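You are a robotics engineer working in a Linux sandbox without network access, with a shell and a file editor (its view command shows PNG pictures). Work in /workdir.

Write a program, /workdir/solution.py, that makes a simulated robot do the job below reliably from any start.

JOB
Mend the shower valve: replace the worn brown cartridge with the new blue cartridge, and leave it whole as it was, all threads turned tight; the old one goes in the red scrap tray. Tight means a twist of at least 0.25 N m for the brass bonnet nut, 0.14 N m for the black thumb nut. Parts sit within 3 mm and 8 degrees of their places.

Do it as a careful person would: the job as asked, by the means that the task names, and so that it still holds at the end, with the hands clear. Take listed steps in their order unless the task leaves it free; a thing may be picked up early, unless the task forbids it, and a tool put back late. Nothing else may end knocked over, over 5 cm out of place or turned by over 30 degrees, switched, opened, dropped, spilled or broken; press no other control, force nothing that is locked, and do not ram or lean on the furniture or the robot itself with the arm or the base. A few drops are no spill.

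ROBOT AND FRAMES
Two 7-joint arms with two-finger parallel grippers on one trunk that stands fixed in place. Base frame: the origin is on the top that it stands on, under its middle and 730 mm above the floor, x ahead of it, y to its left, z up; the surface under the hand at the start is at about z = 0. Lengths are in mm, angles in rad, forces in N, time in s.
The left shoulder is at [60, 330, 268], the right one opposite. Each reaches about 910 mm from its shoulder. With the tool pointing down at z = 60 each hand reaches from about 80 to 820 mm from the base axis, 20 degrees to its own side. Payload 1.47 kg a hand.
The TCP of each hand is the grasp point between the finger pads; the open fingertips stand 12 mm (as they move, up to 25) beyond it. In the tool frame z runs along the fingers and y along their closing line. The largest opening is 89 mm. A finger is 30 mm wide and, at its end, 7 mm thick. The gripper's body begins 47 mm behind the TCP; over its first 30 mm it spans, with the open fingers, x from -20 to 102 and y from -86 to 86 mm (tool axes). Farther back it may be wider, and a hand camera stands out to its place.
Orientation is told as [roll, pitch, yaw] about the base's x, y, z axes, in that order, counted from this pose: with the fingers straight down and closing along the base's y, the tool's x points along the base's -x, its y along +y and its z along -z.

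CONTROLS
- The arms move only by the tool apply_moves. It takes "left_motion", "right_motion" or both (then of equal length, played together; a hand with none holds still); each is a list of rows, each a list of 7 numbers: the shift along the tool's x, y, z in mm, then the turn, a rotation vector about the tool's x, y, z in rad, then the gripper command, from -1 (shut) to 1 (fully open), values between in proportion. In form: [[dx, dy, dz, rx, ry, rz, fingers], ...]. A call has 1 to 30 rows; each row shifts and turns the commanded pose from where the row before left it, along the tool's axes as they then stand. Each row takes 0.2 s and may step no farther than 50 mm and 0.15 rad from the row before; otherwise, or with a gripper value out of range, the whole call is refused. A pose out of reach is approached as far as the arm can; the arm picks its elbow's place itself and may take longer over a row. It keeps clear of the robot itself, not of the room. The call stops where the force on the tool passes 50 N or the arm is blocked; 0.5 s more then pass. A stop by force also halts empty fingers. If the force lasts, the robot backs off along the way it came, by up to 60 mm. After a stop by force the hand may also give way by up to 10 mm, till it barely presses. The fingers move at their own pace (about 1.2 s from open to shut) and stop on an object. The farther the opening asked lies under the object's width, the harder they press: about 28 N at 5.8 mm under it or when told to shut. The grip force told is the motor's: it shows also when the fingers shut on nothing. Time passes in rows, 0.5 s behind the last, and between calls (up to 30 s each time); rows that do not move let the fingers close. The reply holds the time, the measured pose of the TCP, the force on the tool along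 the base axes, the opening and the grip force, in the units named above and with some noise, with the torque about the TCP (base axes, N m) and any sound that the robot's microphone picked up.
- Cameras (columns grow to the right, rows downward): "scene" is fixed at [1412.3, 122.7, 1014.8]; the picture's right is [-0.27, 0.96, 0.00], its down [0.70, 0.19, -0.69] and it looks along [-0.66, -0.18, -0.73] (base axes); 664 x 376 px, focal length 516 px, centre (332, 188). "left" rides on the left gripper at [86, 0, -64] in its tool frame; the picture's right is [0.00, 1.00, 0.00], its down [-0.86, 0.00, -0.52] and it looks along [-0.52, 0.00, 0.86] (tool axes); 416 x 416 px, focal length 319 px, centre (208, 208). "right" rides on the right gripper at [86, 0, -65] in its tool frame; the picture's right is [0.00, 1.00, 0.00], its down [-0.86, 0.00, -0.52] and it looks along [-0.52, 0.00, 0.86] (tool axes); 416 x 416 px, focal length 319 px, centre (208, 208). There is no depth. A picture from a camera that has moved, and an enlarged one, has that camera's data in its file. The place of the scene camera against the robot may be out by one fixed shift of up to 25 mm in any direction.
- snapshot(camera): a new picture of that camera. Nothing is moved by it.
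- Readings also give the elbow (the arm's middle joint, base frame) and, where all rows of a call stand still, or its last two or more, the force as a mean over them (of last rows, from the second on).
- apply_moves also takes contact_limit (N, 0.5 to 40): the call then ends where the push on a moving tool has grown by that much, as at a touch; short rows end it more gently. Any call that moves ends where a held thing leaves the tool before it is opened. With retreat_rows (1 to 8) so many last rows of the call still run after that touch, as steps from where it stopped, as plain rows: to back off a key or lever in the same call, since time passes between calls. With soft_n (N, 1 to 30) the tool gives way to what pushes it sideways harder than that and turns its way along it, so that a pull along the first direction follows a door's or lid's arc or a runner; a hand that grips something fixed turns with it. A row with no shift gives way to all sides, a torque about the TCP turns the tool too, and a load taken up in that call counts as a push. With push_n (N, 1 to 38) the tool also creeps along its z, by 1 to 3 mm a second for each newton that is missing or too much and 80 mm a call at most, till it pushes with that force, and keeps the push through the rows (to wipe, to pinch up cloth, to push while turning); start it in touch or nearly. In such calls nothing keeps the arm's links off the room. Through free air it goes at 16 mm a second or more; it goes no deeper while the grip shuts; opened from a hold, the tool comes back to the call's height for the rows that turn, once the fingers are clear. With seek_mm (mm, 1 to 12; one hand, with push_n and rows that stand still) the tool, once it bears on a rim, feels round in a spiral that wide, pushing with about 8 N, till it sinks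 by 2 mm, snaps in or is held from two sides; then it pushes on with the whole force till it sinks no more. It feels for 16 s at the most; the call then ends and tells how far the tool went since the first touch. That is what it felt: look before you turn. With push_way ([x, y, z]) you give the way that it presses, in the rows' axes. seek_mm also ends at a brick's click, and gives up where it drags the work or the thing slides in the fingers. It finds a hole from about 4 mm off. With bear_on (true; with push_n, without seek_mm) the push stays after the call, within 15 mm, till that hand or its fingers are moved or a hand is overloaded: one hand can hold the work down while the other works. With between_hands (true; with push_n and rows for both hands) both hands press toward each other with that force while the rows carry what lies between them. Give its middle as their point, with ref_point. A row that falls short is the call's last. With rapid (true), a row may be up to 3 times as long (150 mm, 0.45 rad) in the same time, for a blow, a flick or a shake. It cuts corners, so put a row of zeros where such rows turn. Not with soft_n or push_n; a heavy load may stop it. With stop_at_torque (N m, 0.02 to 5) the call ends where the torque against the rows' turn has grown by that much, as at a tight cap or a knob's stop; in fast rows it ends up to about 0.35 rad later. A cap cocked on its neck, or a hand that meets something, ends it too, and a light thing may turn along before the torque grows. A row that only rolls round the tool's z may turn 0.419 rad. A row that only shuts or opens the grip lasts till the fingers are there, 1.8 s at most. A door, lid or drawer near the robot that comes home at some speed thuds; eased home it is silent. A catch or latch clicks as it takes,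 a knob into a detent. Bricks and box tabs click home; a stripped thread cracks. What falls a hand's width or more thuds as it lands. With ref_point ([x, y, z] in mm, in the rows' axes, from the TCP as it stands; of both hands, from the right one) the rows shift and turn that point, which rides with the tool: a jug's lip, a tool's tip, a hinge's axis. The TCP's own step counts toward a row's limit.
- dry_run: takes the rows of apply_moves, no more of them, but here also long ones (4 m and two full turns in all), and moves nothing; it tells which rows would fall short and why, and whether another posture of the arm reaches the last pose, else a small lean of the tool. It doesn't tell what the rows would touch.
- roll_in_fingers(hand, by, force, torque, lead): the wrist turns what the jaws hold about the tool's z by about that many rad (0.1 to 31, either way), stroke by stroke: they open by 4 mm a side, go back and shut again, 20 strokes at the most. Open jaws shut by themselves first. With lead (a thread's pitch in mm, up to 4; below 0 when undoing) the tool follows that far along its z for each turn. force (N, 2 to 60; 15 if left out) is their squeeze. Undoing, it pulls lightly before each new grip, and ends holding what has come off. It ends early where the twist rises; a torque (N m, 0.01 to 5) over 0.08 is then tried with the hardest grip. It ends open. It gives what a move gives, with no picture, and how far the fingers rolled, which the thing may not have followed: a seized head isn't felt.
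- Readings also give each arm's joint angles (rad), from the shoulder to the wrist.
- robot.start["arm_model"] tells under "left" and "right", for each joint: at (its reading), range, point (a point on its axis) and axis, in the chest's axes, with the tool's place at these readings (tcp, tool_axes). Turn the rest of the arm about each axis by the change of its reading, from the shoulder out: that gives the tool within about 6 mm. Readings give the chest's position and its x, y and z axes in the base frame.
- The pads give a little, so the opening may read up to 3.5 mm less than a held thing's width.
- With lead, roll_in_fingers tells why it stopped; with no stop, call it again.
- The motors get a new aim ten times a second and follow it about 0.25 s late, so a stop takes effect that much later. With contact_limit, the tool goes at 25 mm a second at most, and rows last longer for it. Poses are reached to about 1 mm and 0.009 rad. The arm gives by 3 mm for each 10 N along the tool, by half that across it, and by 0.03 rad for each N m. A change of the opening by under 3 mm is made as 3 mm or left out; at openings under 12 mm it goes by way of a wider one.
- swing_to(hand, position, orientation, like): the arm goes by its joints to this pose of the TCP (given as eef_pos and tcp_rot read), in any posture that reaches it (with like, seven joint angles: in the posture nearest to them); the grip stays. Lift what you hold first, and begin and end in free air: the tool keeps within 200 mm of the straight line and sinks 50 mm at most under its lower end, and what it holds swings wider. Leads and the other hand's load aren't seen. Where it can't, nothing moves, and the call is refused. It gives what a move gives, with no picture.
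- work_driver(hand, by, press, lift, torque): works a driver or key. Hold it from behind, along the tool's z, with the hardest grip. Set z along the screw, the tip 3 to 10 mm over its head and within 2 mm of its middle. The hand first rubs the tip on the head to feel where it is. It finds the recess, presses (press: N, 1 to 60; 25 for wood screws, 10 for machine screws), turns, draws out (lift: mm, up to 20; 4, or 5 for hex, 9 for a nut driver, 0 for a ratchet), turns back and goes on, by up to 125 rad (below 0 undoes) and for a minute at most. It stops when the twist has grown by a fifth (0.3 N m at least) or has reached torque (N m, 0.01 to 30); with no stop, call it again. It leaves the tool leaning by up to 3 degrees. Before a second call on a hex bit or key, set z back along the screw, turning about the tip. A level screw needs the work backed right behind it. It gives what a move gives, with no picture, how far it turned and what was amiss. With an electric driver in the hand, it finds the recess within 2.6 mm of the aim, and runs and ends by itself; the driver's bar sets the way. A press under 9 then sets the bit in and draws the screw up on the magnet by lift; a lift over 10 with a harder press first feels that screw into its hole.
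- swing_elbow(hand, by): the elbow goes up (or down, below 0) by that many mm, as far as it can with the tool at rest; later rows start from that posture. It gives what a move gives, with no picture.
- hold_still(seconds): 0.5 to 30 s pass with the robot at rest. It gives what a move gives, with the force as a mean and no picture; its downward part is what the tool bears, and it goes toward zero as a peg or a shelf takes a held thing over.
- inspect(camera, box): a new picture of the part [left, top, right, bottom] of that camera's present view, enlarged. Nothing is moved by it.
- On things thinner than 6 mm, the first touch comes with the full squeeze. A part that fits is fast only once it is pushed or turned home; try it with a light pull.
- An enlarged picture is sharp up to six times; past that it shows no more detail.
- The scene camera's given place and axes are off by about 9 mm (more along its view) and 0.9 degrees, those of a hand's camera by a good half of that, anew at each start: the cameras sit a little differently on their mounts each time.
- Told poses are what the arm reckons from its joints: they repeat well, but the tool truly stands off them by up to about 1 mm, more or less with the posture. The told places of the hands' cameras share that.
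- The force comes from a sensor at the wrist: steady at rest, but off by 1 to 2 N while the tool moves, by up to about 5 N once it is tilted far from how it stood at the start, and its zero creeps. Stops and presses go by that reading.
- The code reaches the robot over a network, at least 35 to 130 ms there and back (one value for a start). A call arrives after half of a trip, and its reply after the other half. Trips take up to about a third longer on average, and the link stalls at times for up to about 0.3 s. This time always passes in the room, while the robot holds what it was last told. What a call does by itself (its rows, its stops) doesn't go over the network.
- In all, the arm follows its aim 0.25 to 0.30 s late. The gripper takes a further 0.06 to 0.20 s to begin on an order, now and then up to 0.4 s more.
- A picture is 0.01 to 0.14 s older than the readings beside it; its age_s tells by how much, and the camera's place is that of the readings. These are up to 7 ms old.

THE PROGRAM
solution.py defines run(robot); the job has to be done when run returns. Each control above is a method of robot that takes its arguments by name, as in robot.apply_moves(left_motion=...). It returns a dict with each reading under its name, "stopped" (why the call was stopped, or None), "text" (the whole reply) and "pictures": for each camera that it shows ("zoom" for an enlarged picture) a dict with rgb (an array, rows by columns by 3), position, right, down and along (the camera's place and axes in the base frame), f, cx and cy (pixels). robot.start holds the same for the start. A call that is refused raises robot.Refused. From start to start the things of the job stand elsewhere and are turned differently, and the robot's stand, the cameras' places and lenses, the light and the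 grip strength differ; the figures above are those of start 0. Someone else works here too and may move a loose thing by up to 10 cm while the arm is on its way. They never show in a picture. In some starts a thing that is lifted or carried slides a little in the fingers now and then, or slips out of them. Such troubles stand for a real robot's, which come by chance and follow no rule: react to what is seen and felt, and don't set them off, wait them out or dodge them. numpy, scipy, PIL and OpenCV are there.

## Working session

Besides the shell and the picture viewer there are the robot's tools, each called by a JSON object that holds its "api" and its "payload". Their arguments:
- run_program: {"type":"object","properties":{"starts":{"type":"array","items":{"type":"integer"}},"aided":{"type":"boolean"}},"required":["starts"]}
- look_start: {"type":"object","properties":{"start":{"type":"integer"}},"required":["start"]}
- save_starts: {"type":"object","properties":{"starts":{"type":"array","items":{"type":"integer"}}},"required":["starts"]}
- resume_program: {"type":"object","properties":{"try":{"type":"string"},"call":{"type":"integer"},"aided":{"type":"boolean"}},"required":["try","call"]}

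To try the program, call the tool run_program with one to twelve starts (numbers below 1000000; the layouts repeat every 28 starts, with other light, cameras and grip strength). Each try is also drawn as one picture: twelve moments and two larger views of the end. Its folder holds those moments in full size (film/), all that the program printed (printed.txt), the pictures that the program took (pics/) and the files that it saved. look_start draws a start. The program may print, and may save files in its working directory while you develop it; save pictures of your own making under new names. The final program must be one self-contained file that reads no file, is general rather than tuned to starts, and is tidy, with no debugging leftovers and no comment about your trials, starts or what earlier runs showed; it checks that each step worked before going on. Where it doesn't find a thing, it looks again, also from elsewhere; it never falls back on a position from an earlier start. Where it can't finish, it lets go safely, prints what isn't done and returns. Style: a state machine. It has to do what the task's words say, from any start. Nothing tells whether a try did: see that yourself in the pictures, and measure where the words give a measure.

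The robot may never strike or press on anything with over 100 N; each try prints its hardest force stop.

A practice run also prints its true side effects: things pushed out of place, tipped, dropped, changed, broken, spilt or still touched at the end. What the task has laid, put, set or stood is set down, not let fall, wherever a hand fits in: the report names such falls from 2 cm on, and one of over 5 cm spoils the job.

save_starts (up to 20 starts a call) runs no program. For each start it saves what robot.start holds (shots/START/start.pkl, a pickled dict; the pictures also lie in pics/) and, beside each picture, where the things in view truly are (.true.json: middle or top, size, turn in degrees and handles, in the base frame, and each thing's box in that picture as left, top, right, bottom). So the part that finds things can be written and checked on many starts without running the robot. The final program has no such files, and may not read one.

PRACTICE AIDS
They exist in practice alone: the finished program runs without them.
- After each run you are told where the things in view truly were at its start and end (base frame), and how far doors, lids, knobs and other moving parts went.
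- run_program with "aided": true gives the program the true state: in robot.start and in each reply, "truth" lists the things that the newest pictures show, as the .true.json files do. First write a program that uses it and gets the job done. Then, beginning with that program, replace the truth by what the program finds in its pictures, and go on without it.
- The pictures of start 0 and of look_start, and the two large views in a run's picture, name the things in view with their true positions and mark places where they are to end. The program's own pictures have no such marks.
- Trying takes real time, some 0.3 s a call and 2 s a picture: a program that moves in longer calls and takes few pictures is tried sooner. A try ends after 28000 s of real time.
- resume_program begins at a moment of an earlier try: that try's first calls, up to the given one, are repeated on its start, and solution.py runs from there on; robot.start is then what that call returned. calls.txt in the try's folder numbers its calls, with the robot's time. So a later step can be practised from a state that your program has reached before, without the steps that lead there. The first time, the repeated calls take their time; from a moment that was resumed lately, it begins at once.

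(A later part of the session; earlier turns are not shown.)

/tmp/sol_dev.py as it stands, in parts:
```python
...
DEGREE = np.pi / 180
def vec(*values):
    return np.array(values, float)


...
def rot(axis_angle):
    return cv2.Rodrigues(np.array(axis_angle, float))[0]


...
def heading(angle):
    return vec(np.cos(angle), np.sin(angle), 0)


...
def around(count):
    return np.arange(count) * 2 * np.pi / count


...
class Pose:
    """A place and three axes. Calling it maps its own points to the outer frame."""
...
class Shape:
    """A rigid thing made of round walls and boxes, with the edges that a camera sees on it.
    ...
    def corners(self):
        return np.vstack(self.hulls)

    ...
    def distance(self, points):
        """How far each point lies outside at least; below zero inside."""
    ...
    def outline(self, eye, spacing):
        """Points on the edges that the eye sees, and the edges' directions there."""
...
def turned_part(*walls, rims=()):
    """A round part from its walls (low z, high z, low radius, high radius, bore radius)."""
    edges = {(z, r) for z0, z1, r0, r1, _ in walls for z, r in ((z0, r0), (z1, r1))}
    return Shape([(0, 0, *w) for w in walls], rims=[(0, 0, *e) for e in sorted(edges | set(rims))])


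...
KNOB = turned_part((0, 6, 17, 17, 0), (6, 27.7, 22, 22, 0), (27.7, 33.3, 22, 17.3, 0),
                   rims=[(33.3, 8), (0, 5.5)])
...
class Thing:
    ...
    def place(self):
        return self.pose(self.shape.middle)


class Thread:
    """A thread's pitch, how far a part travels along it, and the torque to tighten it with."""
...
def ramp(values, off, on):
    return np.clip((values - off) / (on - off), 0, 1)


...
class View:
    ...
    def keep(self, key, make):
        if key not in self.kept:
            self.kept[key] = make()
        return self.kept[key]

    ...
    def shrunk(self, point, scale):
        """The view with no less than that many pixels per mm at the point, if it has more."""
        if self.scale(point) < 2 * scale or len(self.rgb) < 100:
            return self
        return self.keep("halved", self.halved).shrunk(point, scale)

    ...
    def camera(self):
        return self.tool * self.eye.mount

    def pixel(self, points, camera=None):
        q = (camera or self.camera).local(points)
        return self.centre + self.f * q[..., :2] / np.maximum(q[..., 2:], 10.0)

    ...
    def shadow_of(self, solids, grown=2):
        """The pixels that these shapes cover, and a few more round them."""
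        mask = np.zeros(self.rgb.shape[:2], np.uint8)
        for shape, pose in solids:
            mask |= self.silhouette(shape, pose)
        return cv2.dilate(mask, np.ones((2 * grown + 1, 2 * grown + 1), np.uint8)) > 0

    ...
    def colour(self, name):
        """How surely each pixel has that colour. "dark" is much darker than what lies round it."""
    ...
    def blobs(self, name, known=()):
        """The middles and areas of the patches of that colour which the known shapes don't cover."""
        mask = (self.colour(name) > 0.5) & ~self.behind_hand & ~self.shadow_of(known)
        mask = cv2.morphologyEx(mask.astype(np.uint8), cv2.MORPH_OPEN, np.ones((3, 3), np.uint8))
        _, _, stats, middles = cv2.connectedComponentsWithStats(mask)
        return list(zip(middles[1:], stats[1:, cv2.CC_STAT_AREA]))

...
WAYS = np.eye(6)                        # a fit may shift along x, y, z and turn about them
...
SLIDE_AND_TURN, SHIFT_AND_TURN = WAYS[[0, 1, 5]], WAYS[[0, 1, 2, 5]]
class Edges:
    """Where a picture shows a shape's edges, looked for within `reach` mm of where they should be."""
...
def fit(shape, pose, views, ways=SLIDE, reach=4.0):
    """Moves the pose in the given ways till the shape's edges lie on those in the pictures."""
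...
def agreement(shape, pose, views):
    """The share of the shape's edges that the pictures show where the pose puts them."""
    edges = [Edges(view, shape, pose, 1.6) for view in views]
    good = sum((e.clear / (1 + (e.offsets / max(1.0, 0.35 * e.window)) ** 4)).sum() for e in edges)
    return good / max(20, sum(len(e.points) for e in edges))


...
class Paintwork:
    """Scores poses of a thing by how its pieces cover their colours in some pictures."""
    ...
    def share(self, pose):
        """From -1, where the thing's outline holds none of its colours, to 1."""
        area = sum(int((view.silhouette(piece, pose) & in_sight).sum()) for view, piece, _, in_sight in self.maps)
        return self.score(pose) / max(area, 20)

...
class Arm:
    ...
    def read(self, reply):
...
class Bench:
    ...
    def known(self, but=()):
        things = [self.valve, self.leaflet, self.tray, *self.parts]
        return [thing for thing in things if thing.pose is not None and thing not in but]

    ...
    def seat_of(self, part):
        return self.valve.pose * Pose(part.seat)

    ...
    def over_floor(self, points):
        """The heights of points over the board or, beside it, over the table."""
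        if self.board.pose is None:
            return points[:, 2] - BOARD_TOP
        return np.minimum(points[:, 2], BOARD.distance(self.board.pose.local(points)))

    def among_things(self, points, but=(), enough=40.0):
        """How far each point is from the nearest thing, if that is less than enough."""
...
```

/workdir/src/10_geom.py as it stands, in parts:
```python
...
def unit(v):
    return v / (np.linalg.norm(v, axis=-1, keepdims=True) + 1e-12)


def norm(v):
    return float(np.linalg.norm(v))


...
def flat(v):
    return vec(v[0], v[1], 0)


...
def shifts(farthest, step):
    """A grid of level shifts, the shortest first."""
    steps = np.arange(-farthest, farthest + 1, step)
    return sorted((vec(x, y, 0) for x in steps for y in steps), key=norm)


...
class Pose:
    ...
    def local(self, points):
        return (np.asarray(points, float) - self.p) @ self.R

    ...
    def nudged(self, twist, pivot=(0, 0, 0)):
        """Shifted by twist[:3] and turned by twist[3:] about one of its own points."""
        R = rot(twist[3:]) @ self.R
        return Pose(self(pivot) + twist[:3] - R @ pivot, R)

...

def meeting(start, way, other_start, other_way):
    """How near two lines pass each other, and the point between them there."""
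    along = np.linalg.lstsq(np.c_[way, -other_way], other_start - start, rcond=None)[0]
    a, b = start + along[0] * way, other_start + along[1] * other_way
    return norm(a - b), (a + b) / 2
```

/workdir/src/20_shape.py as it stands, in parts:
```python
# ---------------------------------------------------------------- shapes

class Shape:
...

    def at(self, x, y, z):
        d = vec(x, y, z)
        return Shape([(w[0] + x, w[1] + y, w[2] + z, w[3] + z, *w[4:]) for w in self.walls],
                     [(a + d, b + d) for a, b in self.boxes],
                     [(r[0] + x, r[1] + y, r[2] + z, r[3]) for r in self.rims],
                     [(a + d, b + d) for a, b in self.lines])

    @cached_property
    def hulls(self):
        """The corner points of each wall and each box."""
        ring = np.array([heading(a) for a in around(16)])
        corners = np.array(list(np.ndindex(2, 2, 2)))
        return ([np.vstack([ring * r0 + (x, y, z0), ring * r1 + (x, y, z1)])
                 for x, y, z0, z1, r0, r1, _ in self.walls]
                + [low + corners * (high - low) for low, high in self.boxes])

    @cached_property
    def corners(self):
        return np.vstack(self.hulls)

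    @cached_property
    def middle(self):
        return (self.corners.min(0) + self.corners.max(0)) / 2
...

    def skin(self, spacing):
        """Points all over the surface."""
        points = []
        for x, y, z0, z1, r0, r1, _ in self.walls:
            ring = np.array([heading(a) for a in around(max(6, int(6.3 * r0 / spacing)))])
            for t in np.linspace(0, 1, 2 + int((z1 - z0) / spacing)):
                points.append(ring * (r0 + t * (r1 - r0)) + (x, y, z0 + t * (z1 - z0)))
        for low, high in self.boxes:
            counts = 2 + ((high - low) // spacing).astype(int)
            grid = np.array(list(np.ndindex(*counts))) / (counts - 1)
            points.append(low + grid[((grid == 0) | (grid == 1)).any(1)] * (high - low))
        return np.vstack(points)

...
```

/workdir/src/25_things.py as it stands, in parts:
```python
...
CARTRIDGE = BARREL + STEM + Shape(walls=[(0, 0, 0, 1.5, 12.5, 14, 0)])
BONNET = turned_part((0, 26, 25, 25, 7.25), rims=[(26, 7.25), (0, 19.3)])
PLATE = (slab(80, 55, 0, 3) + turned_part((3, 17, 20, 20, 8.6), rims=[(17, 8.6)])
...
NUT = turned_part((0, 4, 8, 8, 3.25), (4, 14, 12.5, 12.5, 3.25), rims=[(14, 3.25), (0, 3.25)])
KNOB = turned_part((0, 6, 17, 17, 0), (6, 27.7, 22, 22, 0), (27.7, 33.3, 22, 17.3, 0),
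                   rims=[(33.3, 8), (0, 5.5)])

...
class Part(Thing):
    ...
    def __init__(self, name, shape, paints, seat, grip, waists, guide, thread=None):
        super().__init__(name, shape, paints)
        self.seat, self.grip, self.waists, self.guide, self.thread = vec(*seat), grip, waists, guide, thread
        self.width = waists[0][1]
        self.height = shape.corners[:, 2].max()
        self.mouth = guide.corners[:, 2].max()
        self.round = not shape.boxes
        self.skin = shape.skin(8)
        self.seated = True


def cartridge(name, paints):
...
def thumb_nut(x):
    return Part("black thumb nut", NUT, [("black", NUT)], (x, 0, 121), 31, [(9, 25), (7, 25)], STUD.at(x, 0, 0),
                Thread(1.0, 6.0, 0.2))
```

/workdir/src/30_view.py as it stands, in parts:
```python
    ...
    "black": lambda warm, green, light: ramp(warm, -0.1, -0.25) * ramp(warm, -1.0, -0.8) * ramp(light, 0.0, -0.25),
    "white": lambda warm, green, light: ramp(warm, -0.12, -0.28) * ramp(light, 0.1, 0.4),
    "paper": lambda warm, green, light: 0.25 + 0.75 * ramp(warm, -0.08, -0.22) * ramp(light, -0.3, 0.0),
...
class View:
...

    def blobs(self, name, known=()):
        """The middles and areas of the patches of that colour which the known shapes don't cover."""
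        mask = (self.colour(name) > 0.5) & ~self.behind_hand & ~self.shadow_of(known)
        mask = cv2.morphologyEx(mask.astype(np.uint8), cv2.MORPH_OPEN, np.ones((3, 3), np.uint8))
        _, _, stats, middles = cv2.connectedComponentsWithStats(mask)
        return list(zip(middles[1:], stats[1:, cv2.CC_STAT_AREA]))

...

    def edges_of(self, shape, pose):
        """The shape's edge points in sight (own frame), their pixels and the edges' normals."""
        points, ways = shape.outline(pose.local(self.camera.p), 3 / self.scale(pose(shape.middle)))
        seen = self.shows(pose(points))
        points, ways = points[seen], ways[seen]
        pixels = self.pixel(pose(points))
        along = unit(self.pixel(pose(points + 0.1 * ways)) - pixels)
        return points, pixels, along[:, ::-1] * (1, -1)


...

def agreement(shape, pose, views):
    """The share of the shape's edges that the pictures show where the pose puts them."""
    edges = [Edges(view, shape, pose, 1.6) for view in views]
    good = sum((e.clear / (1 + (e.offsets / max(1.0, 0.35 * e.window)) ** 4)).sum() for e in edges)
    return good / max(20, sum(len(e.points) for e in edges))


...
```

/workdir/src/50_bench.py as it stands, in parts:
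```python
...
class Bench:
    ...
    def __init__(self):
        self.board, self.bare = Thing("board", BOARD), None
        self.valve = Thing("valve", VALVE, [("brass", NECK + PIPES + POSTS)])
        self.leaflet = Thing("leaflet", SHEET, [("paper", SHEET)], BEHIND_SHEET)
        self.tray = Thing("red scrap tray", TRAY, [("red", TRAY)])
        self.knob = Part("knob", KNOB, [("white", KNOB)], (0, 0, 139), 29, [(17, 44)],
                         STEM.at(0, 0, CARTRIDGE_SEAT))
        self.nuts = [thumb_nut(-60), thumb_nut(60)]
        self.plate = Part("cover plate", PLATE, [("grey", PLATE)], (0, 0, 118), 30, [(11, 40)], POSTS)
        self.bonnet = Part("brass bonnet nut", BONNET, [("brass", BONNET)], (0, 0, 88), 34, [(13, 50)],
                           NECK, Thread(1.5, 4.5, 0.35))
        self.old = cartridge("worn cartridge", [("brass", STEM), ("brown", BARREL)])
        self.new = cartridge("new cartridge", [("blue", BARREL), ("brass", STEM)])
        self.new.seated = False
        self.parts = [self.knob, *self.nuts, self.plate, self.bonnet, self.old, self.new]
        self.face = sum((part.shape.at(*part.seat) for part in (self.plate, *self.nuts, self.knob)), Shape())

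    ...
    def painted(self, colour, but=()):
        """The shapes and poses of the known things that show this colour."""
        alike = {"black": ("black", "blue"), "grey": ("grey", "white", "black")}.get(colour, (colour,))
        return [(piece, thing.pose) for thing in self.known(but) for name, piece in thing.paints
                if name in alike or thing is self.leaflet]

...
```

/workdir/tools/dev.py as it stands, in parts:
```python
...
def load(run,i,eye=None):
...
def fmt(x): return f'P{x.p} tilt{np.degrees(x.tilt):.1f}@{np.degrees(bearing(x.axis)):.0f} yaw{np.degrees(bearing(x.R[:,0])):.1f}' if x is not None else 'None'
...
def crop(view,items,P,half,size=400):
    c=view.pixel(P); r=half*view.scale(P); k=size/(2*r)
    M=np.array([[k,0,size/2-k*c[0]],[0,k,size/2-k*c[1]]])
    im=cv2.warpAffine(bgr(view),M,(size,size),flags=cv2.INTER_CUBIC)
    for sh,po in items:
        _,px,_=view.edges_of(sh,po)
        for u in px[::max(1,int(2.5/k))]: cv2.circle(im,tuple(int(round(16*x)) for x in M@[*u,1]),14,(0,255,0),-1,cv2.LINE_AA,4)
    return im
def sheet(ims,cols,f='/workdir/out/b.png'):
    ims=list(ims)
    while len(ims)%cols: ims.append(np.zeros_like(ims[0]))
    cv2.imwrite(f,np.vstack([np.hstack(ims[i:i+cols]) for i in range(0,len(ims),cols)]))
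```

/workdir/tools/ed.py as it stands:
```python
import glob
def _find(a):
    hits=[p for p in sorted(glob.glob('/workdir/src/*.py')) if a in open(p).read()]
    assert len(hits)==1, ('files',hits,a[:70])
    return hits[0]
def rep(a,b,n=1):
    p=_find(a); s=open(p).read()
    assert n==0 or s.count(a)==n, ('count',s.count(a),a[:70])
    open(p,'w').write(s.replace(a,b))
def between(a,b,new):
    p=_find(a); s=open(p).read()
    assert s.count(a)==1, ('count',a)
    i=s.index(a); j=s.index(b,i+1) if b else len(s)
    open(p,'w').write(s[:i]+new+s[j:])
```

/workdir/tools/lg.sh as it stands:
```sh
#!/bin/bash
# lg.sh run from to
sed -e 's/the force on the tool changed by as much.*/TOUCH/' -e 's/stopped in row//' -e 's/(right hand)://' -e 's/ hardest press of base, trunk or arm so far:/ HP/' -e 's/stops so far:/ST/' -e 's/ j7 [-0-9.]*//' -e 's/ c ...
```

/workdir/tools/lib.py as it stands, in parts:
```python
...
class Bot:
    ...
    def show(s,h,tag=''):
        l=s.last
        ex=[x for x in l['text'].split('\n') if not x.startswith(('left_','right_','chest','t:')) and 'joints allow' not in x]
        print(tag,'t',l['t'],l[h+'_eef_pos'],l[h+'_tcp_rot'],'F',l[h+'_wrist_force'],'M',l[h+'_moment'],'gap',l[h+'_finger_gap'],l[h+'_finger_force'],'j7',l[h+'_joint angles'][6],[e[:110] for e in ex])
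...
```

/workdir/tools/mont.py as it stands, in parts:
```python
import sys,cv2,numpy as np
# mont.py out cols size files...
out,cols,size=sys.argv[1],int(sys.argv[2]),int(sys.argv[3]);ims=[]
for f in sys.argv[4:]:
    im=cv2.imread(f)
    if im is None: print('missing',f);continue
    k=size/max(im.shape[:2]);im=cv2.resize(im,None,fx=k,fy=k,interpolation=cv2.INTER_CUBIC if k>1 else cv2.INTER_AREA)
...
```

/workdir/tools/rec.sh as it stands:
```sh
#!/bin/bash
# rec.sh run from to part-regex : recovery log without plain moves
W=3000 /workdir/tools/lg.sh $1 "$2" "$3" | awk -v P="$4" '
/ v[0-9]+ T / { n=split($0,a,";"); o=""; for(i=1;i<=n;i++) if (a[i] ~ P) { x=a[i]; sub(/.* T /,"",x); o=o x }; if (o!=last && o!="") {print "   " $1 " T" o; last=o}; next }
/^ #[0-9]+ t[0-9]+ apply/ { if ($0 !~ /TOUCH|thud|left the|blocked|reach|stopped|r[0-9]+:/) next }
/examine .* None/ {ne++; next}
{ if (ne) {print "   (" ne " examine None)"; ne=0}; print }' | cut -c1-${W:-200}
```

```bash
cd /workdir && ls runs/025_start2/v0[34]*.png | tail -3; python tools/mont.py out/m.png 4 300 runs/025_start2/v0{33,34,35,36}.png runs/025_start13/v0{16,18,19,20}.png runs/025_start1/v0{12,13,14,15}.png runs/025_start7/v0{12,13,14,15}.png; tools/rec.sh 025_start15 "worn cartridge: it slipped" END browncar | head -30
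```

```text
runs/025_start2/v047.png
runs/025_start2/v048.png
runs/025_start2/v049.png
take_off, worn cartridge: it slipped out of the fingers
== back_off [worn cartridge] call 222 t760 wall1727
== pick_up [worn cartridge] call 224 t763 wall1734
   v27 T browncar [523, -105, 142] 0
 tray share 0.82
 fit_tray [816.46 28.11 27. ] -> True
 tray_is_filled -> False
   (7 examine None)
pick_up, worn cartridge: it is not to be seen
== back_off [worn cartridge] call 291 t879 wall1892
== pick_up [worn cartridge] call 293 t883 wall1896
 tray share 0.80
 fit_tray [812.84 33.09 27. ] -> True
 tray_is_filled -> False
   (1 examine None)
 recognise worn cartridge [ 524.16 -103.1 167.87] -> P[ 523.88 -105.34 95.05] tilt0.0@121 yaw0.7 cpu1.8
 examine worn cartridge v56 [206.44 173.76] -> P[ 523.88 -105.34 95.05] tilt0.0@121 yaw0.7 cpu1.9
 first_hold worn cartridge -> Hold([ 523.88 -105.34 172.55] lean[ 0. -0. 0.] side-45 w10 o25 c0.27)
 #318 t920 apply3c [524.3, -106.1, 173.2] [0.002, -0.001, 2.353] F [-0.9, 0.5, 2.0] gap 10.0 r2: TOUCH
 lean 173.2:-4 173.3:-9 180.5:-0
== scrap [worn cartridge] call 322 t924 wall1953
   v60 T browncar [675, -4, 248] 30
 tray share 0.87
 fit_tray [813.12 33.05 27. ] -> True
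 fit (v61) (P[696.64 6.56 206.94] tilt30.4@-156 yaw1.4 0.91)
 fit (v61) (P[696.69 6.63 206.99] tilt30.5@-156 yaw1.4 0.91)
 grip [-0.99 -0.13 78.57] tilt [-0.89 0.12] spin -49.5 True
 place_in_tray -> P[810.64 -0.42 64.3 ] tilt116.9@75 yaw75.1
 #328 t935 apply13c [811.4, 0.7, 62.3] [0.004, 1.1, -1.834] F [-0.3, 0.1, -0.6] gap 10.0 r12: TOUCH
   v62 T browncar [818, 27, 48] 64
```

View /workdir/out/m.png

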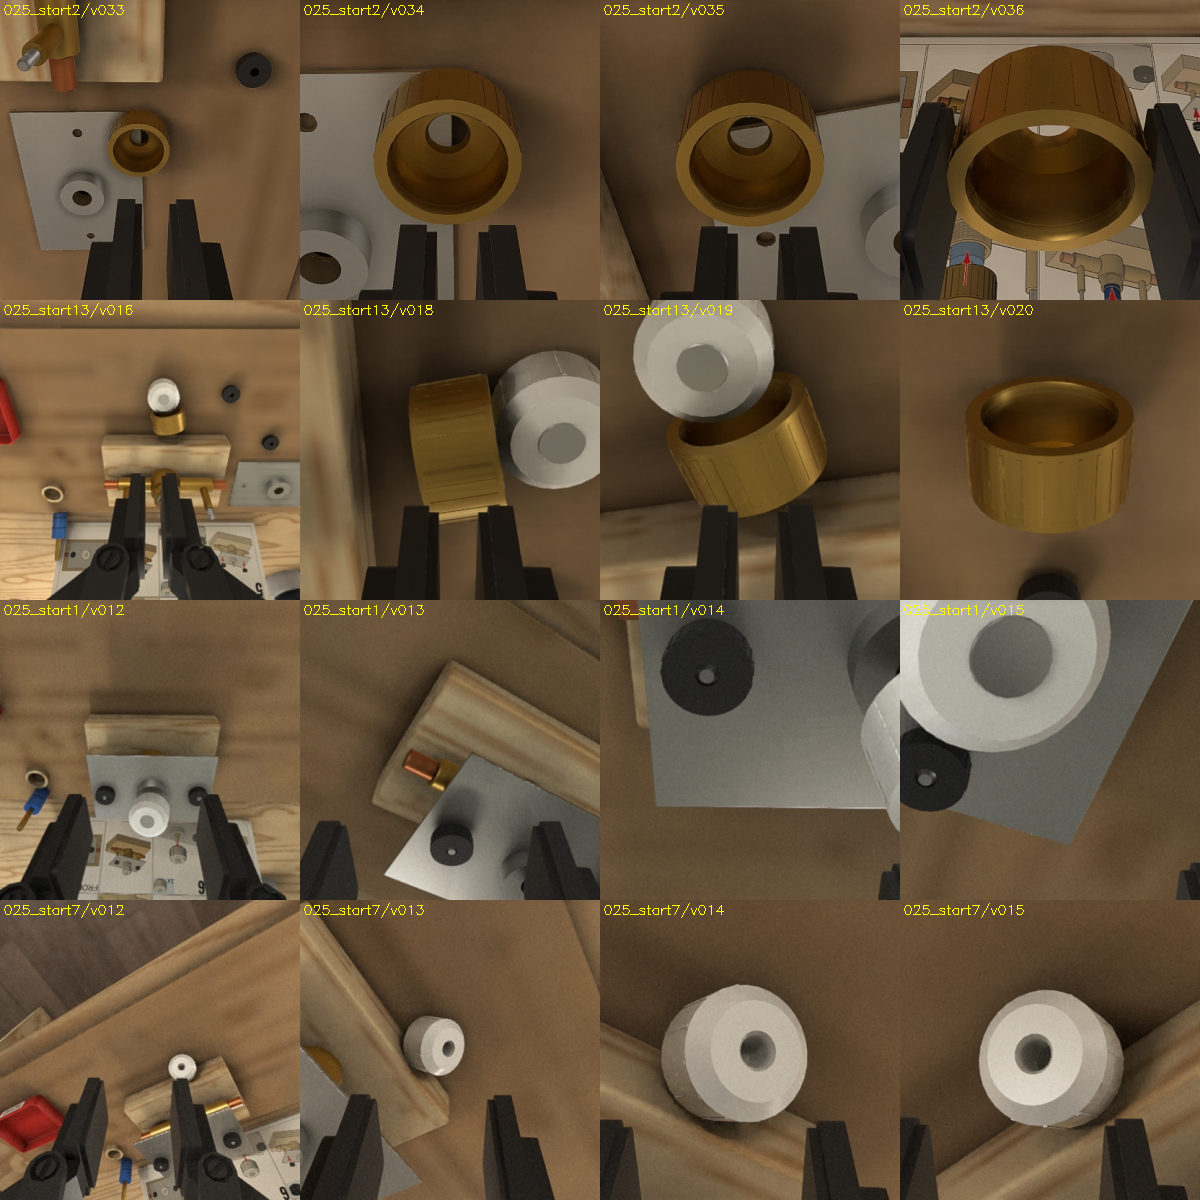

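```bash
cd /workdir/tools && cat > /tmp/a.py <<'E'
exec(open('dev.py').read())
ims=[]
def B(z,r=19.3): return Shape(walls=[(0,0,0,z,25,25,r),(0,0,z,26,25,25,7.25)],rims=[(0,0,0,25),(0,0,26,25),(0,0,26,7.25),(0,0,0,r),(0,0,z,7.25),(0,0,z,r)])
v=load('025_start2',34); w=load('025_start2',35,v.eye)
p0=Pose((443,-253,41),rot(X*np.pi))
for z in (17,19,20,21,22,23):
    p=fit(B(z),p0,[v,w],WAYS,3); print(z,fmt(p),agreement(B(z),p,[v,w]))
p=fit(B(21),p0,[v,w],WAYS,3)
ims+=[crop(x,[(B(21),p)],p((0,0,13)),36) for x in (v,w)]
v=load('025_start13',20); p=fit(B(21),Pose((504.76,-264.59,36.44),rot(heading(225*DEGREE)*np.pi/2)),[v],WAYS,3); ims.append(crop(v,[(B(21),p)],p((0,0,13)),36))
v=load('025_start7',14); w=load('025_start7',15,v.eye); u=load('025_start7',13,v.eye)
best=None
for yaw in around(12):
    R=rot(heading(yaw)*135*DEGREE); p=fit(KNOB,Pose(vec(562,-193,35)-R@KNOB.middle,R),[v,w,u],WAYS,5); a=agreement(KNOB,p,[v,w,u])
    if best is None or a>best[0]: best=(a,p)
a,p=best; print(a,fmt(p))
ims+=[crop(x,[(KNOB,p)],p(KNOB.middle),34) for x in (u,v,w)]
for i in (158,159):
    v=load('025_start1',i); ims.append(crop(v,[],vec(*[t for t in v.truth if 'knob' in t['name']][0]['centre']),36))
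ims.append(crop(u,[],p(KNOB.middle),34))
sheet(ims,3)
E
python /tmp/a.py
```

```text
17 P[ 443.06 -253.24   40.96] tilt179.9@-168 yaw0.3 0.5302621320554565
19 P[ 443.06 -253.24   40.97] tilt179.9@174 yaw0.3 0.5532735125982388
20 P[ 443.06 -253.23   40.97] tilt179.9@158 yaw5.0 0.5761199931351356
21 P[ 443.05 -253.23   40.94] tilt179.9@-79 yaw-4.7 0.5974437724727596
22 P[ 443.06 -253.24   41.04] tilt179.8@172 yaw1.2 0.6011376265940631
23 P[ 443.05 -253.24   40.98] tilt179.8@175 yaw2.2 0.5805211270964789
0.5244910553355407 P[ 569.06 -201.24   46.66] tilt133.8@125 yaw53.7
```

View /workdir/out/b.png

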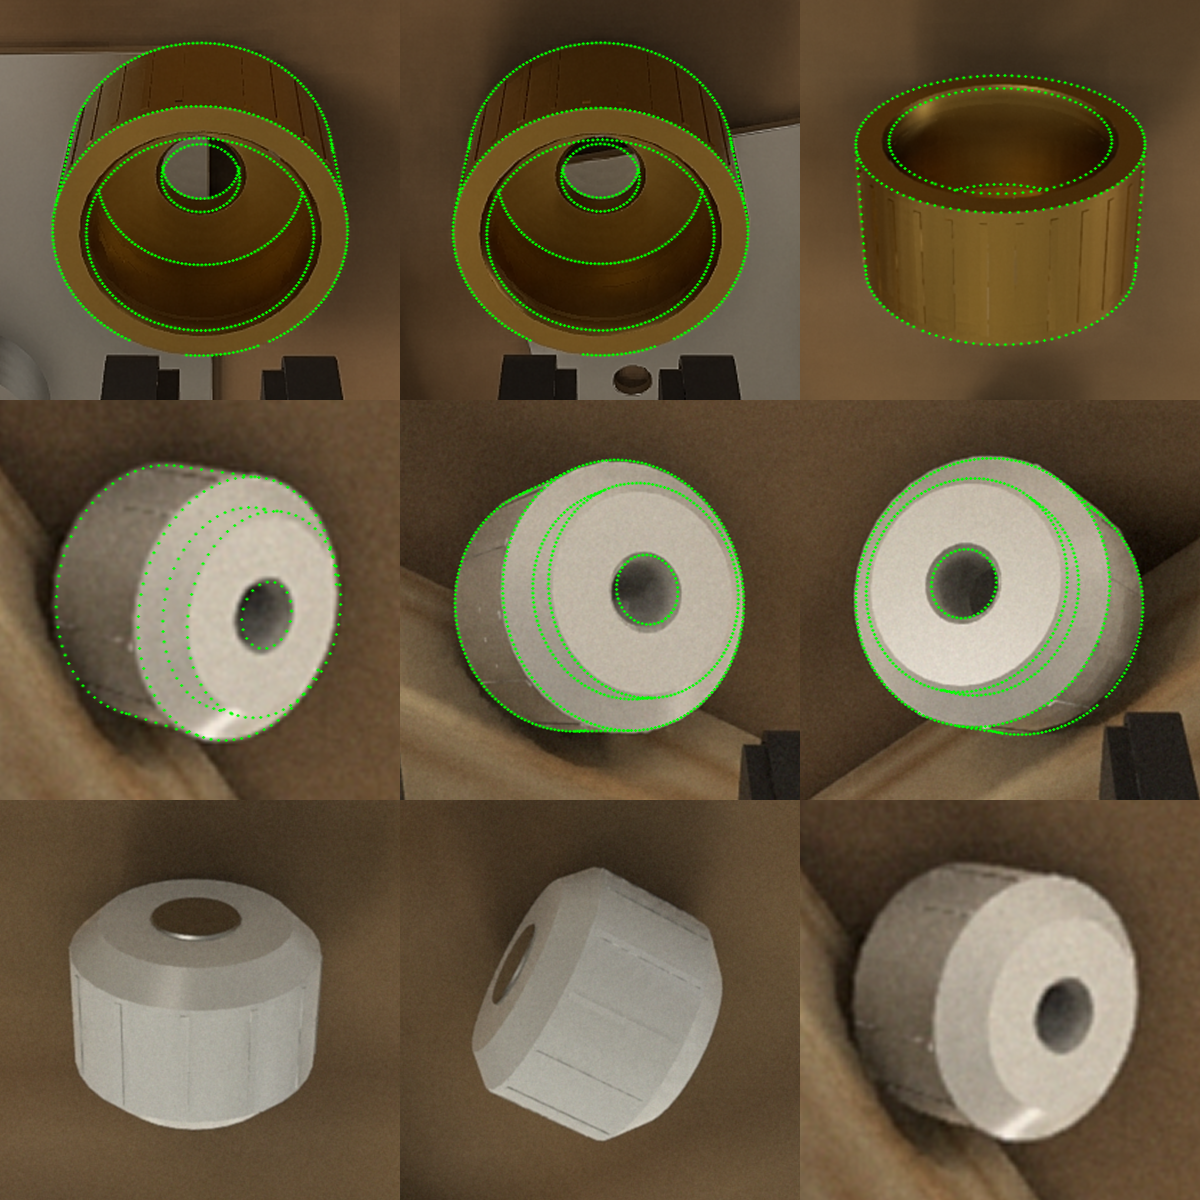

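```bash
cd /workdir/tools && cat > /tmp/a.py <<'E'
exec(open('dev.py').read())
from scipy.optimize import minimize
def K(q):
    r0,z1,z2,z3,r3,rc,zc,rh=q
    return turned_part((0,z1,r0,22,0),(z1,z2,22,22,0),(z2,z3,22,r3,0),rims=[(z3+zc,rc),(0,rh)])
sets=[]
v=load('025_start7',14); sets.append(([v,load('025_start7',15,v.eye),load('025_start7',13,v.eye)],Pose((569.06,-201.24,46.66),rot(heading((125+90)*DEGREE)*133.8*DEGREE))))
v=load('025_start6',14); sets.append(([v,load('025_start6',15,v.eye),load('025_start6',19,v.eye)],Pose((676.7,-187.7,12.2))))
for i,c,b in ((158,(426,-279,34),134),(159,(451,-283,34),168)):
    v=load('025_start1',i); best=None
    for bb in (b,b+180):
        R=rot(heading((bb+90)*DEGREE)*np.pi/2); p=fit(K((15.8,6,27.7,33.3,17.3,8,0,6.2)),Pose(vec(*c)-R@KNOB.middle,R),[v],SLIDE_AND_TURN,4); a=agreement(K((15.8,6,27.7,33.3,17.3,8,0,6.2)),p,[v]); print(bb,a)
        if best is None or a>best[0]: best=(a,p)
    sets.append(([v],best[1]))
q=np.array((15.8,6,27.7,33.3,17.3,8,0,6.2))
def sc(q,poses):
    s=K(q); t=0
    for (vs,_),p in zip(sets,poses):
        es=[Edges(x,s,p,1.2) for x in vs]
        t+=sum((e.clear/(1+(e.offsets/(0.15*e.window))**2)).sum() for e in es)/sum(len(e.points) for e in es)
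    return t
poses=[p for _,p in sets]
for it in range(4):
    poses=[fit(K(q),p,vs,WAYS if len(vs)>1 else SLIDE_AND_TURN,1.5) for (vs,_),p in zip(sets,poses)]
    for k in range(len(q)):
        c=[q+np.eye(len(q))[k]*d for d in (-1,-.6,-.3,0,.3,.6,1)]
        q=max(c,key=lambda x:sc(x,poses))
    print(q,sc(q,poses),[round(agreement(K(q),p,vs),2) for (vs,_),p in zip(sets,poses)])
for p in poses: print(fmt(p))
sheet([crop(x,[(K(q),p)],p(KNOB.middle),32) for (vs,_),p in zip(sets,poses) for x in vs[:2]],3)
E
python /tmp/a.py
```

```text
134 0.6565985213944696
314 0.744637712300836
168 0.6268346842407982
348 0.7411114204072801
[15.8  6.  28.  33.3 16.7  8.  -1.   6.2] 2.0778168348795667 [np.float64(0.78), np.float64(0.75), np.float64(0.78), np.float64(0.75)]
[15.8  6.3 28.  33.3 16.7  7.  -2.   6.2] 2.225837399226928 [np.float64(0.77), np.float64(0.76), np.float64(0.78), np.float64(0.76)]
[15.8  6.3 28.  33.3 16.7  6.  -3.   6.2] 2.2501024787642026 [np.float64(0.77), np.float64(0.76), np.float64(0.78), np.float64(0.76)]
[15.8  6.3 28.  33.3 16.7  5.  -4.   6.2] 2.249753809644903 [np.float64(0.77), np.float64(0.76), np.float64(0.79), np.float64(0.76)]
P[ 569.02 -201.14   47.14] tilt134.9@125 yaw61.4
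P[ 676.82 -187.61   11.96] tilt0.1@-101 yaw-6.7
P[ 414.84 -266.11   34.  ] tilt90.0@-46 yaw44.0
P[ 435.26 -277.72   34.  ] tilt90.0@-14 yaw75.7
```

View /workdir/out/b.png

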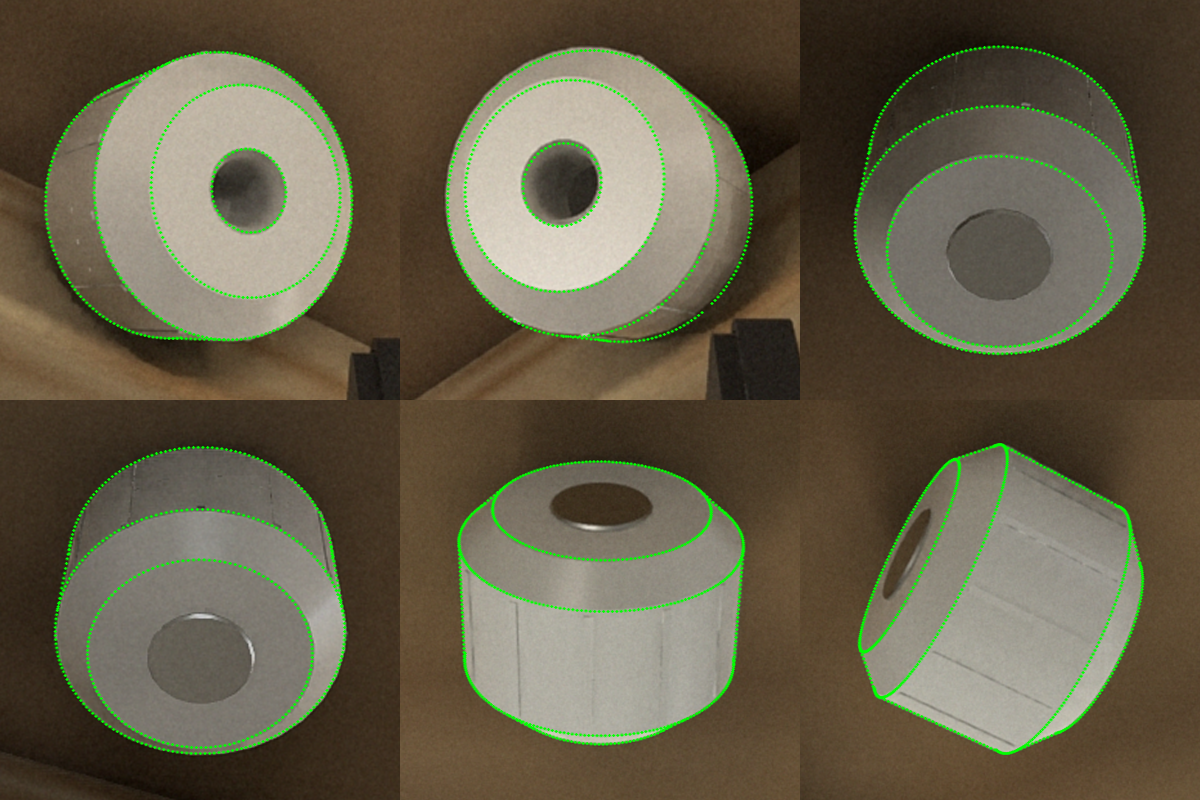

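```bash
cd /workdir && cp -r src /workdir/src_bak_025 && cat > /tmp/e.py <<'E'
exec(open('/workdir/tools/ed.py').read())
# ---- models
rep('''BONNET = turned_part((0, 26, 25, 25, 7.25), rims=[(26, 7.25), (0, 19.3)])''',
'''BONNET = Shape(walls=[(0, 0, 0, 22, 25, 25, 19.3), (0, 0, 21.5, 26, 25, 25, 7.25)],
               rims=[(0, 0, z, r) for z, r in ((0, 25), (0, 20.2), (21.5, 8.2), (26, 25), (26, 7.25))])''')
rep('''KNOB = turned_part((0, 6, 17, 17, 0), (6, 27.7, 22, 22, 0), (27.7, 33.3, 22, 17.3, 0),
                   rims=[(33.3, 8), (0, 5.5)])''',
'''KNOB = turned_part((0, 6.1, 15.8, 22, 0), (6.1, 28, 22, 22, 0), (28, 33.2, 22, 16.7, 0),
                   rims=[(33.4, 8), (0, 6.1)])''')
rep('''        self.skin = shape.skin(8)
''','''        self.skin = shape.skin(8)
        foot = shape.corners[shape.corners[:, 2] == 0]
        self.steady = np.arctan2(foot[:, 1].max(), self.height / 2) / 2     # a tilt that it rights itself from
''')
rep('''Thread(1.0, 6.0, 0.2))''','''Thread(1.0, 6.0, 0.23))''')
rep('''    def skin(self, spacing):''','''    @cached_property
    def bulk(self):
        """Points that fill the shape closely."""
        low, high = self.corners.min(0), self.corners.max(0)
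        points = high - 0.1 - 1.7 * np.indices(np.ceil((high - low) / 1.7).astype(int)).reshape(3, -1).T
        return points[self.distance(points) < 0]

    def skin(self, spacing):''')
between('''def meeting(start''','''# ---------------------------------------------------------------- shapes''','') if False else None
p='/workdir/src/10_geom.py'; s=open(p).read(); s=s[:s.index('def meeting(')]; open(p,'w').write(s)
# ---- colours and maps
rep('''    "white": lambda''','''    "pale": lambda warm, green, light: ramp(warm, -0.12, -0.28) * ramp(warm, -1.0, -0.8) * ramp(light, -0.8, -0.4),
    "white": lambda''')
rep('''[("white", KNOB)]''','''[("pale", KNOB)]''')
rep('''        alike = {"black": ("black", "blue"), "grey": ("grey", "white", "black")}.get(colour, (colour,))''',
    '''        alike = {"black": ("black", "blue"), "grey": ("grey", "pale", "black"),
                 "pale": ("grey", "pale")}.get(colour, (colour,))''')
rep('''    def blobs(self, name, known=()):
        """The middles and areas of the patches of that colour which the known shapes don't cover."""
        mask = (self.colour(name) > 0.5) & ~self.behind_hand & ~self.shadow_of(known)
''','''    def blobs(self, name):
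        """The middles and areas of the patches of that colour."""
        mask = (self.colour(name) > 0.5) & ~self.behind_hand
''')
rep('''    def edges_of(self, shape, pose):''','''    def ridges(self):
        """For eight directions, how surely an edge faces that way at or next to each pixel."""
        dx, dy = (cv2.Sobel(self.tones, -1, *order) / 8 for order in ((1, 0), (0, 1)))
        whole = (dx ** 2 + dy ** 2).mean(-1) + 1e-6
        squares = [((dx * np.cos(a) + dy * np.sin(a)) ** 2).mean(-1) for a in around(16)[:8]]
        return np.array([cv2.dilate((s / whole) ** 3 * s / (s + 16), np.ones((3, 3), np.uint8)) for s in squares])

    def edges_of(self, shape, pose):''')
rep('''def agreement(shape, pose, views):
    """The share of the shape's edges that the pictures show where the pose puts them."""
    edges = [Edges(view, shape, pose, 1.6) for view in views]''','''def agreement(shape, pose, views, reach=1.6):
    """The share of the shape's edges that the pictures show where the pose puts them."""
    edges = [Edges(view, shape, pose, reach) for view in views]''')
E
python /tmp/e.py && cat > src/55_guess.py <<'E'
# ---------------------------------------------------------------- finding a part however it lies

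class Relief:
    """How high the board and the things on it stand, spot by spot."""

    CELL, CORNER, SIZE = 2.5, vec(-100, -900), (560, 640)

    def __init__(self, things):
        self.heights = np.zeros(self.SIZE, np.float32)
        for thing in things:
            points = thing.pose(thing.shape.bulk)
            np.maximum.at(self.heights, self.cells(points), points[:, 2])
        self.heights = cv2.erode(self.heights, np.ones((3, 3), np.uint8))

    def cells(self, points):
        cells = np.clip((points[..., :2] - self.CORNER) / self.CELL, 0, np.subtract(self.SIZE, 1)).astype(int)
        return cells[..., 0], cells[..., 1]

    def rest(self, spots, offsets):
        """The spots, each raised or lowered till the lowest of the points round it just bears."""
        heights = self.heights[self.cells(spots[:, None] + offsets)]
        return np.c_[spots[:, :2], (heights - offsets[:, 2]).max(1)]


class Guesser:
    """Tries a part in all the ways it may have come to rest, to see which the pictures show."""

    UNSEEN = 0.3                        # the likeness of a point that a picture doesn't show
    TILTS = ((0, 1), (20, 8), (45, 12), (68, 16), (90, 30), (112, 16), (135, 12), (160, 8), (180, 1))
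    PLATE_TILTS = ((0, 1), (20, 8), (45, 8), (70, 8), (180, 1))

    def __init__(self, bench, part, views):
        self.bench, self.part, self.views = bench, part, views
        self.step = part.shape.radius / 7
        self.relief = Relief([bench.board, *bench.known([part, bench.leaflet])])
        self.turns = [rot(heading(way) * tilt * DEGREE) @ bench.valve.pose.R @ rot(Z * spin)
                      for tilt, ways in (self.TILTS if part.round else self.PLATE_TILTS) for way in around(ways)
                      for spin in ([0] if part.round else around(24)[:12])]
        self.inside = [(name, piece.middle + 0.75 * (piece.skin(piece.radius / 2) - piece.middle))
                       for name, piece in part.paints]

    def look_up(self, view, name, points, *layers):
        """What one of the view's maps holds at the points."""
        def make():
            maps = view.ridges() if name == "ridges" else view.colour(name).copy()
            maps[..., view.behind_hand] = maps[..., [0, -1]] = maps[..., [0, -1], :] = self.UNSEEN
            return maps

        pixels = np.clip(np.round(view.pixel(points)), 0, np.array(view.rgb.shape[1::-1]) - 1).astype(int)
        return view.keep(("map", name), make)[(*layers, pixels[..., 1], pixels[..., 0])]

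    def likeness(self, R, middles, views):
        """How well the pictures show the part's edges and colours with its middle at each place."""
        shape, scores = self.part.shape, []
        pose = Pose(middles.mean(0) - R @ shape.middle, R)
        for view in views:
            points, ways = shape.outline(pose.local(view.camera.p), 1.5 * self.step)
            along = view.pixel(pose(points + ways)) - view.pixel(pose(points))
            facing = np.round(np.arctan2(-along[:, 0], along[:, 1]) * 8 / np.pi).astype(int) % 8
            edges = self.look_up(view, "ridges", middles[:, None] + (points - shape.middle) @ R.T, facing)
            colours = [self.look_up(view, name, middles[:, None] + (inside - shape.middle) @ R.T).mean(1)
                       for name, inside in self.inside]
            scores.append(0.7 * edges.mean(1) + 0.3 * np.mean(colours, axis=0))
        return np.mean(scores, axis=0)

    def spots(self, centre, reach):
        """The spots round the centre that have the part's colour at or next to them."""
        bench, (name, _) = self.bench, self.part.paints[0]
        spots = np.mgrid[-reach:reach:self.step, -reach:reach:self.step, :1].reshape(3, -1).T + flat(centre)
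        along, across, _ = bench.board.pose.local(spots).T
        aside, _, before = bench.leaflet.pose.local(spots + 15 * Z).T
        spots = spots[(np.abs(along) < 520) & (-270 < across) & (across < 400) & ((np.abs(aside) > 210) | (before > 0))]
        coloured = np.zeros(len(spots))
        for shift in shifts(1, 1):
            near = self.relief.rest(spots + 3 * self.step * shift, vec((0, 0, -10)))
            coloured = np.maximum(coloured, np.mean([self.look_up(view, name, near) for view in self.views], axis=0))
        return spots[coloured > 0.42]

    def on_guide(self, R, centre, reach):
        """The places of the part's middle if it hangs on its guide or on the cartridge's stem."""
        seat = self.bench.seat_of(self.part).p
        if R[2, 2] < 0.9 or norm(flat(seat - centre)) > reach + 10:
            return np.zeros((0, 3))
        return seat + R @ self.part.shape.middle + np.outer(np.arange(0, 158 - seat[2], 2), Z)

    def guesses(self, centre, reach):
        """Poses within reach of the centre with their likenesses, the likeliest first."""
        shape, found = self.part.shape, []
        spots = self.spots(centre, reach)
        tiles = np.round((spots - flat(centre)) / 260)
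        views = [view.shrunk(centre, 1.3 / self.step) for view in self.views]
        for R in self.turns:
            offsets = (shape.skin(3 * self.step) - shape.middle) @ R.T
            groups = [self.relief.rest(spots[(tiles == tile).all(1)], offsets) for tile in np.unique(tiles, axis=0)]
            for middles in filter(len, groups + [self.on_guide(R, centre, reach)]):
                scores = self.likeness(R, middles, views)
                for _ in range(min(3, len(middles))):
                    best = middles[scores.argmax()]
                    found.append((scores.max(), Pose(best - R @ shape.middle, R)))
                    scores[np.linalg.norm(middles - best, axis=1) < shape.radius] = 0
        return sorted(found, key=lambda guess: -guess[0])

    def places(self, centre, reach):
        """The likeliest places of the part's middle, well apart from each other."""
        shape, places = self.part.shape, []
        for score, pose in self.guesses(centre, reach):
            if score > 0.3 and all(norm(pose(shape.middle) - other) > shape.radius + 10 for other in places):
                places.append(pose(shape.middle))
        return places

    def recognise(self, centre, reach):
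        """The part's exact pose from close pictures, or None."""
        part, shape, views = self.part, self.part.shape, self.views
        paint = Paintwork(part, centre, views)
        found, tried = [], []
        for _, guess in self.guesses(centre, reach)[:8]:
            pose = fit(shape, guess, views, WAYS, 1.5 * self.step)
            if any(np.abs(pose(shape.middle) + 20 * pose.axis - other).max() < 1 for other in tried):
                continue
            tried.append(pose(shape.middle) + 20 * pose.axis)
            flipped = pose.nudged(np.r_[0, 0, 0, np.pi * pose.R[:, 0]], shape.middle)
            for free in (pose, fit(shape, flipped, views, WAYS, 3)):
                excess = round(free.tilt / (np.pi / 2)) * np.pi / 2 - free.tilt
                square = free.nudged(np.r_[0, 0, 0, unit(np.cross(Z, free.axis)) * excess], shape.middle)
                for trial, favour in ((free, 1.0), (fit(shape, square, views, SHIFT_AND_TURN, 2), 1.15)):
                    if agreement(shape, trial, views) > 0.4 and paint.share(trial) > -0.2 and self.is_possible(trial):
                        edges = sum(len(view.edges_of(shape, trial)[0]) for view in views)
                        found.append((favour * (agreement(shape, trial, views, 1.0) - 0.3) * np.sqrt(edges), trial))
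        return max(found, key=lambda item: item[0], default=(0, None))[1]

    def is_possible(self, pose):
        """Whether the part can be there: not in the board, and not where something else is."""
        bench, points = self.bench, pose(self.part.skin)
        others = bench.among_things(points, [self.part, bench.valve, bench.old, bench.new])
        return bench.over_floor(points).min() > -3 and others.min() > -4

E
grep -n "meeting\|sightings\|wide_views\|blobs" src/*.py
```

```text
src/30_view.py:121:    def blobs(self, name):
src/60_look.py:90:        for pixel, area in view.blobs("dark"):
src/60_look.py:172:    def wide_views(self, first):
src/60_look.py:186:    def sightings(self, thing, view):
src/60_look.py:191:        for pixel, area in view.blobs(name, self.bench.painted(name, [thing])):
src/60_look.py:213:        for view in chain(views, self.wide_views(last)):
src/60_look.py:214:            for pixel in self.sightings(tray, view):
src/60_look.py:269:        meetings = [meeting(view.camera.p, ray, second.camera.p, second.ray(other))
src/60_look.py:270:                    for other in self.sightings(part, second)]
src/60_look.py:271:        miss, point = min((m for m in meetings if -10 < m[1][2] < 190), key=lambda m: m[0], default=(99, point))
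src/60_look.py:280:        for view in chain(views, self.wide_views(self.bench.valve.place if last is None else last)):
src/60_look.py:281:            for pixel in self.sightings(part, view)[:3]:
```

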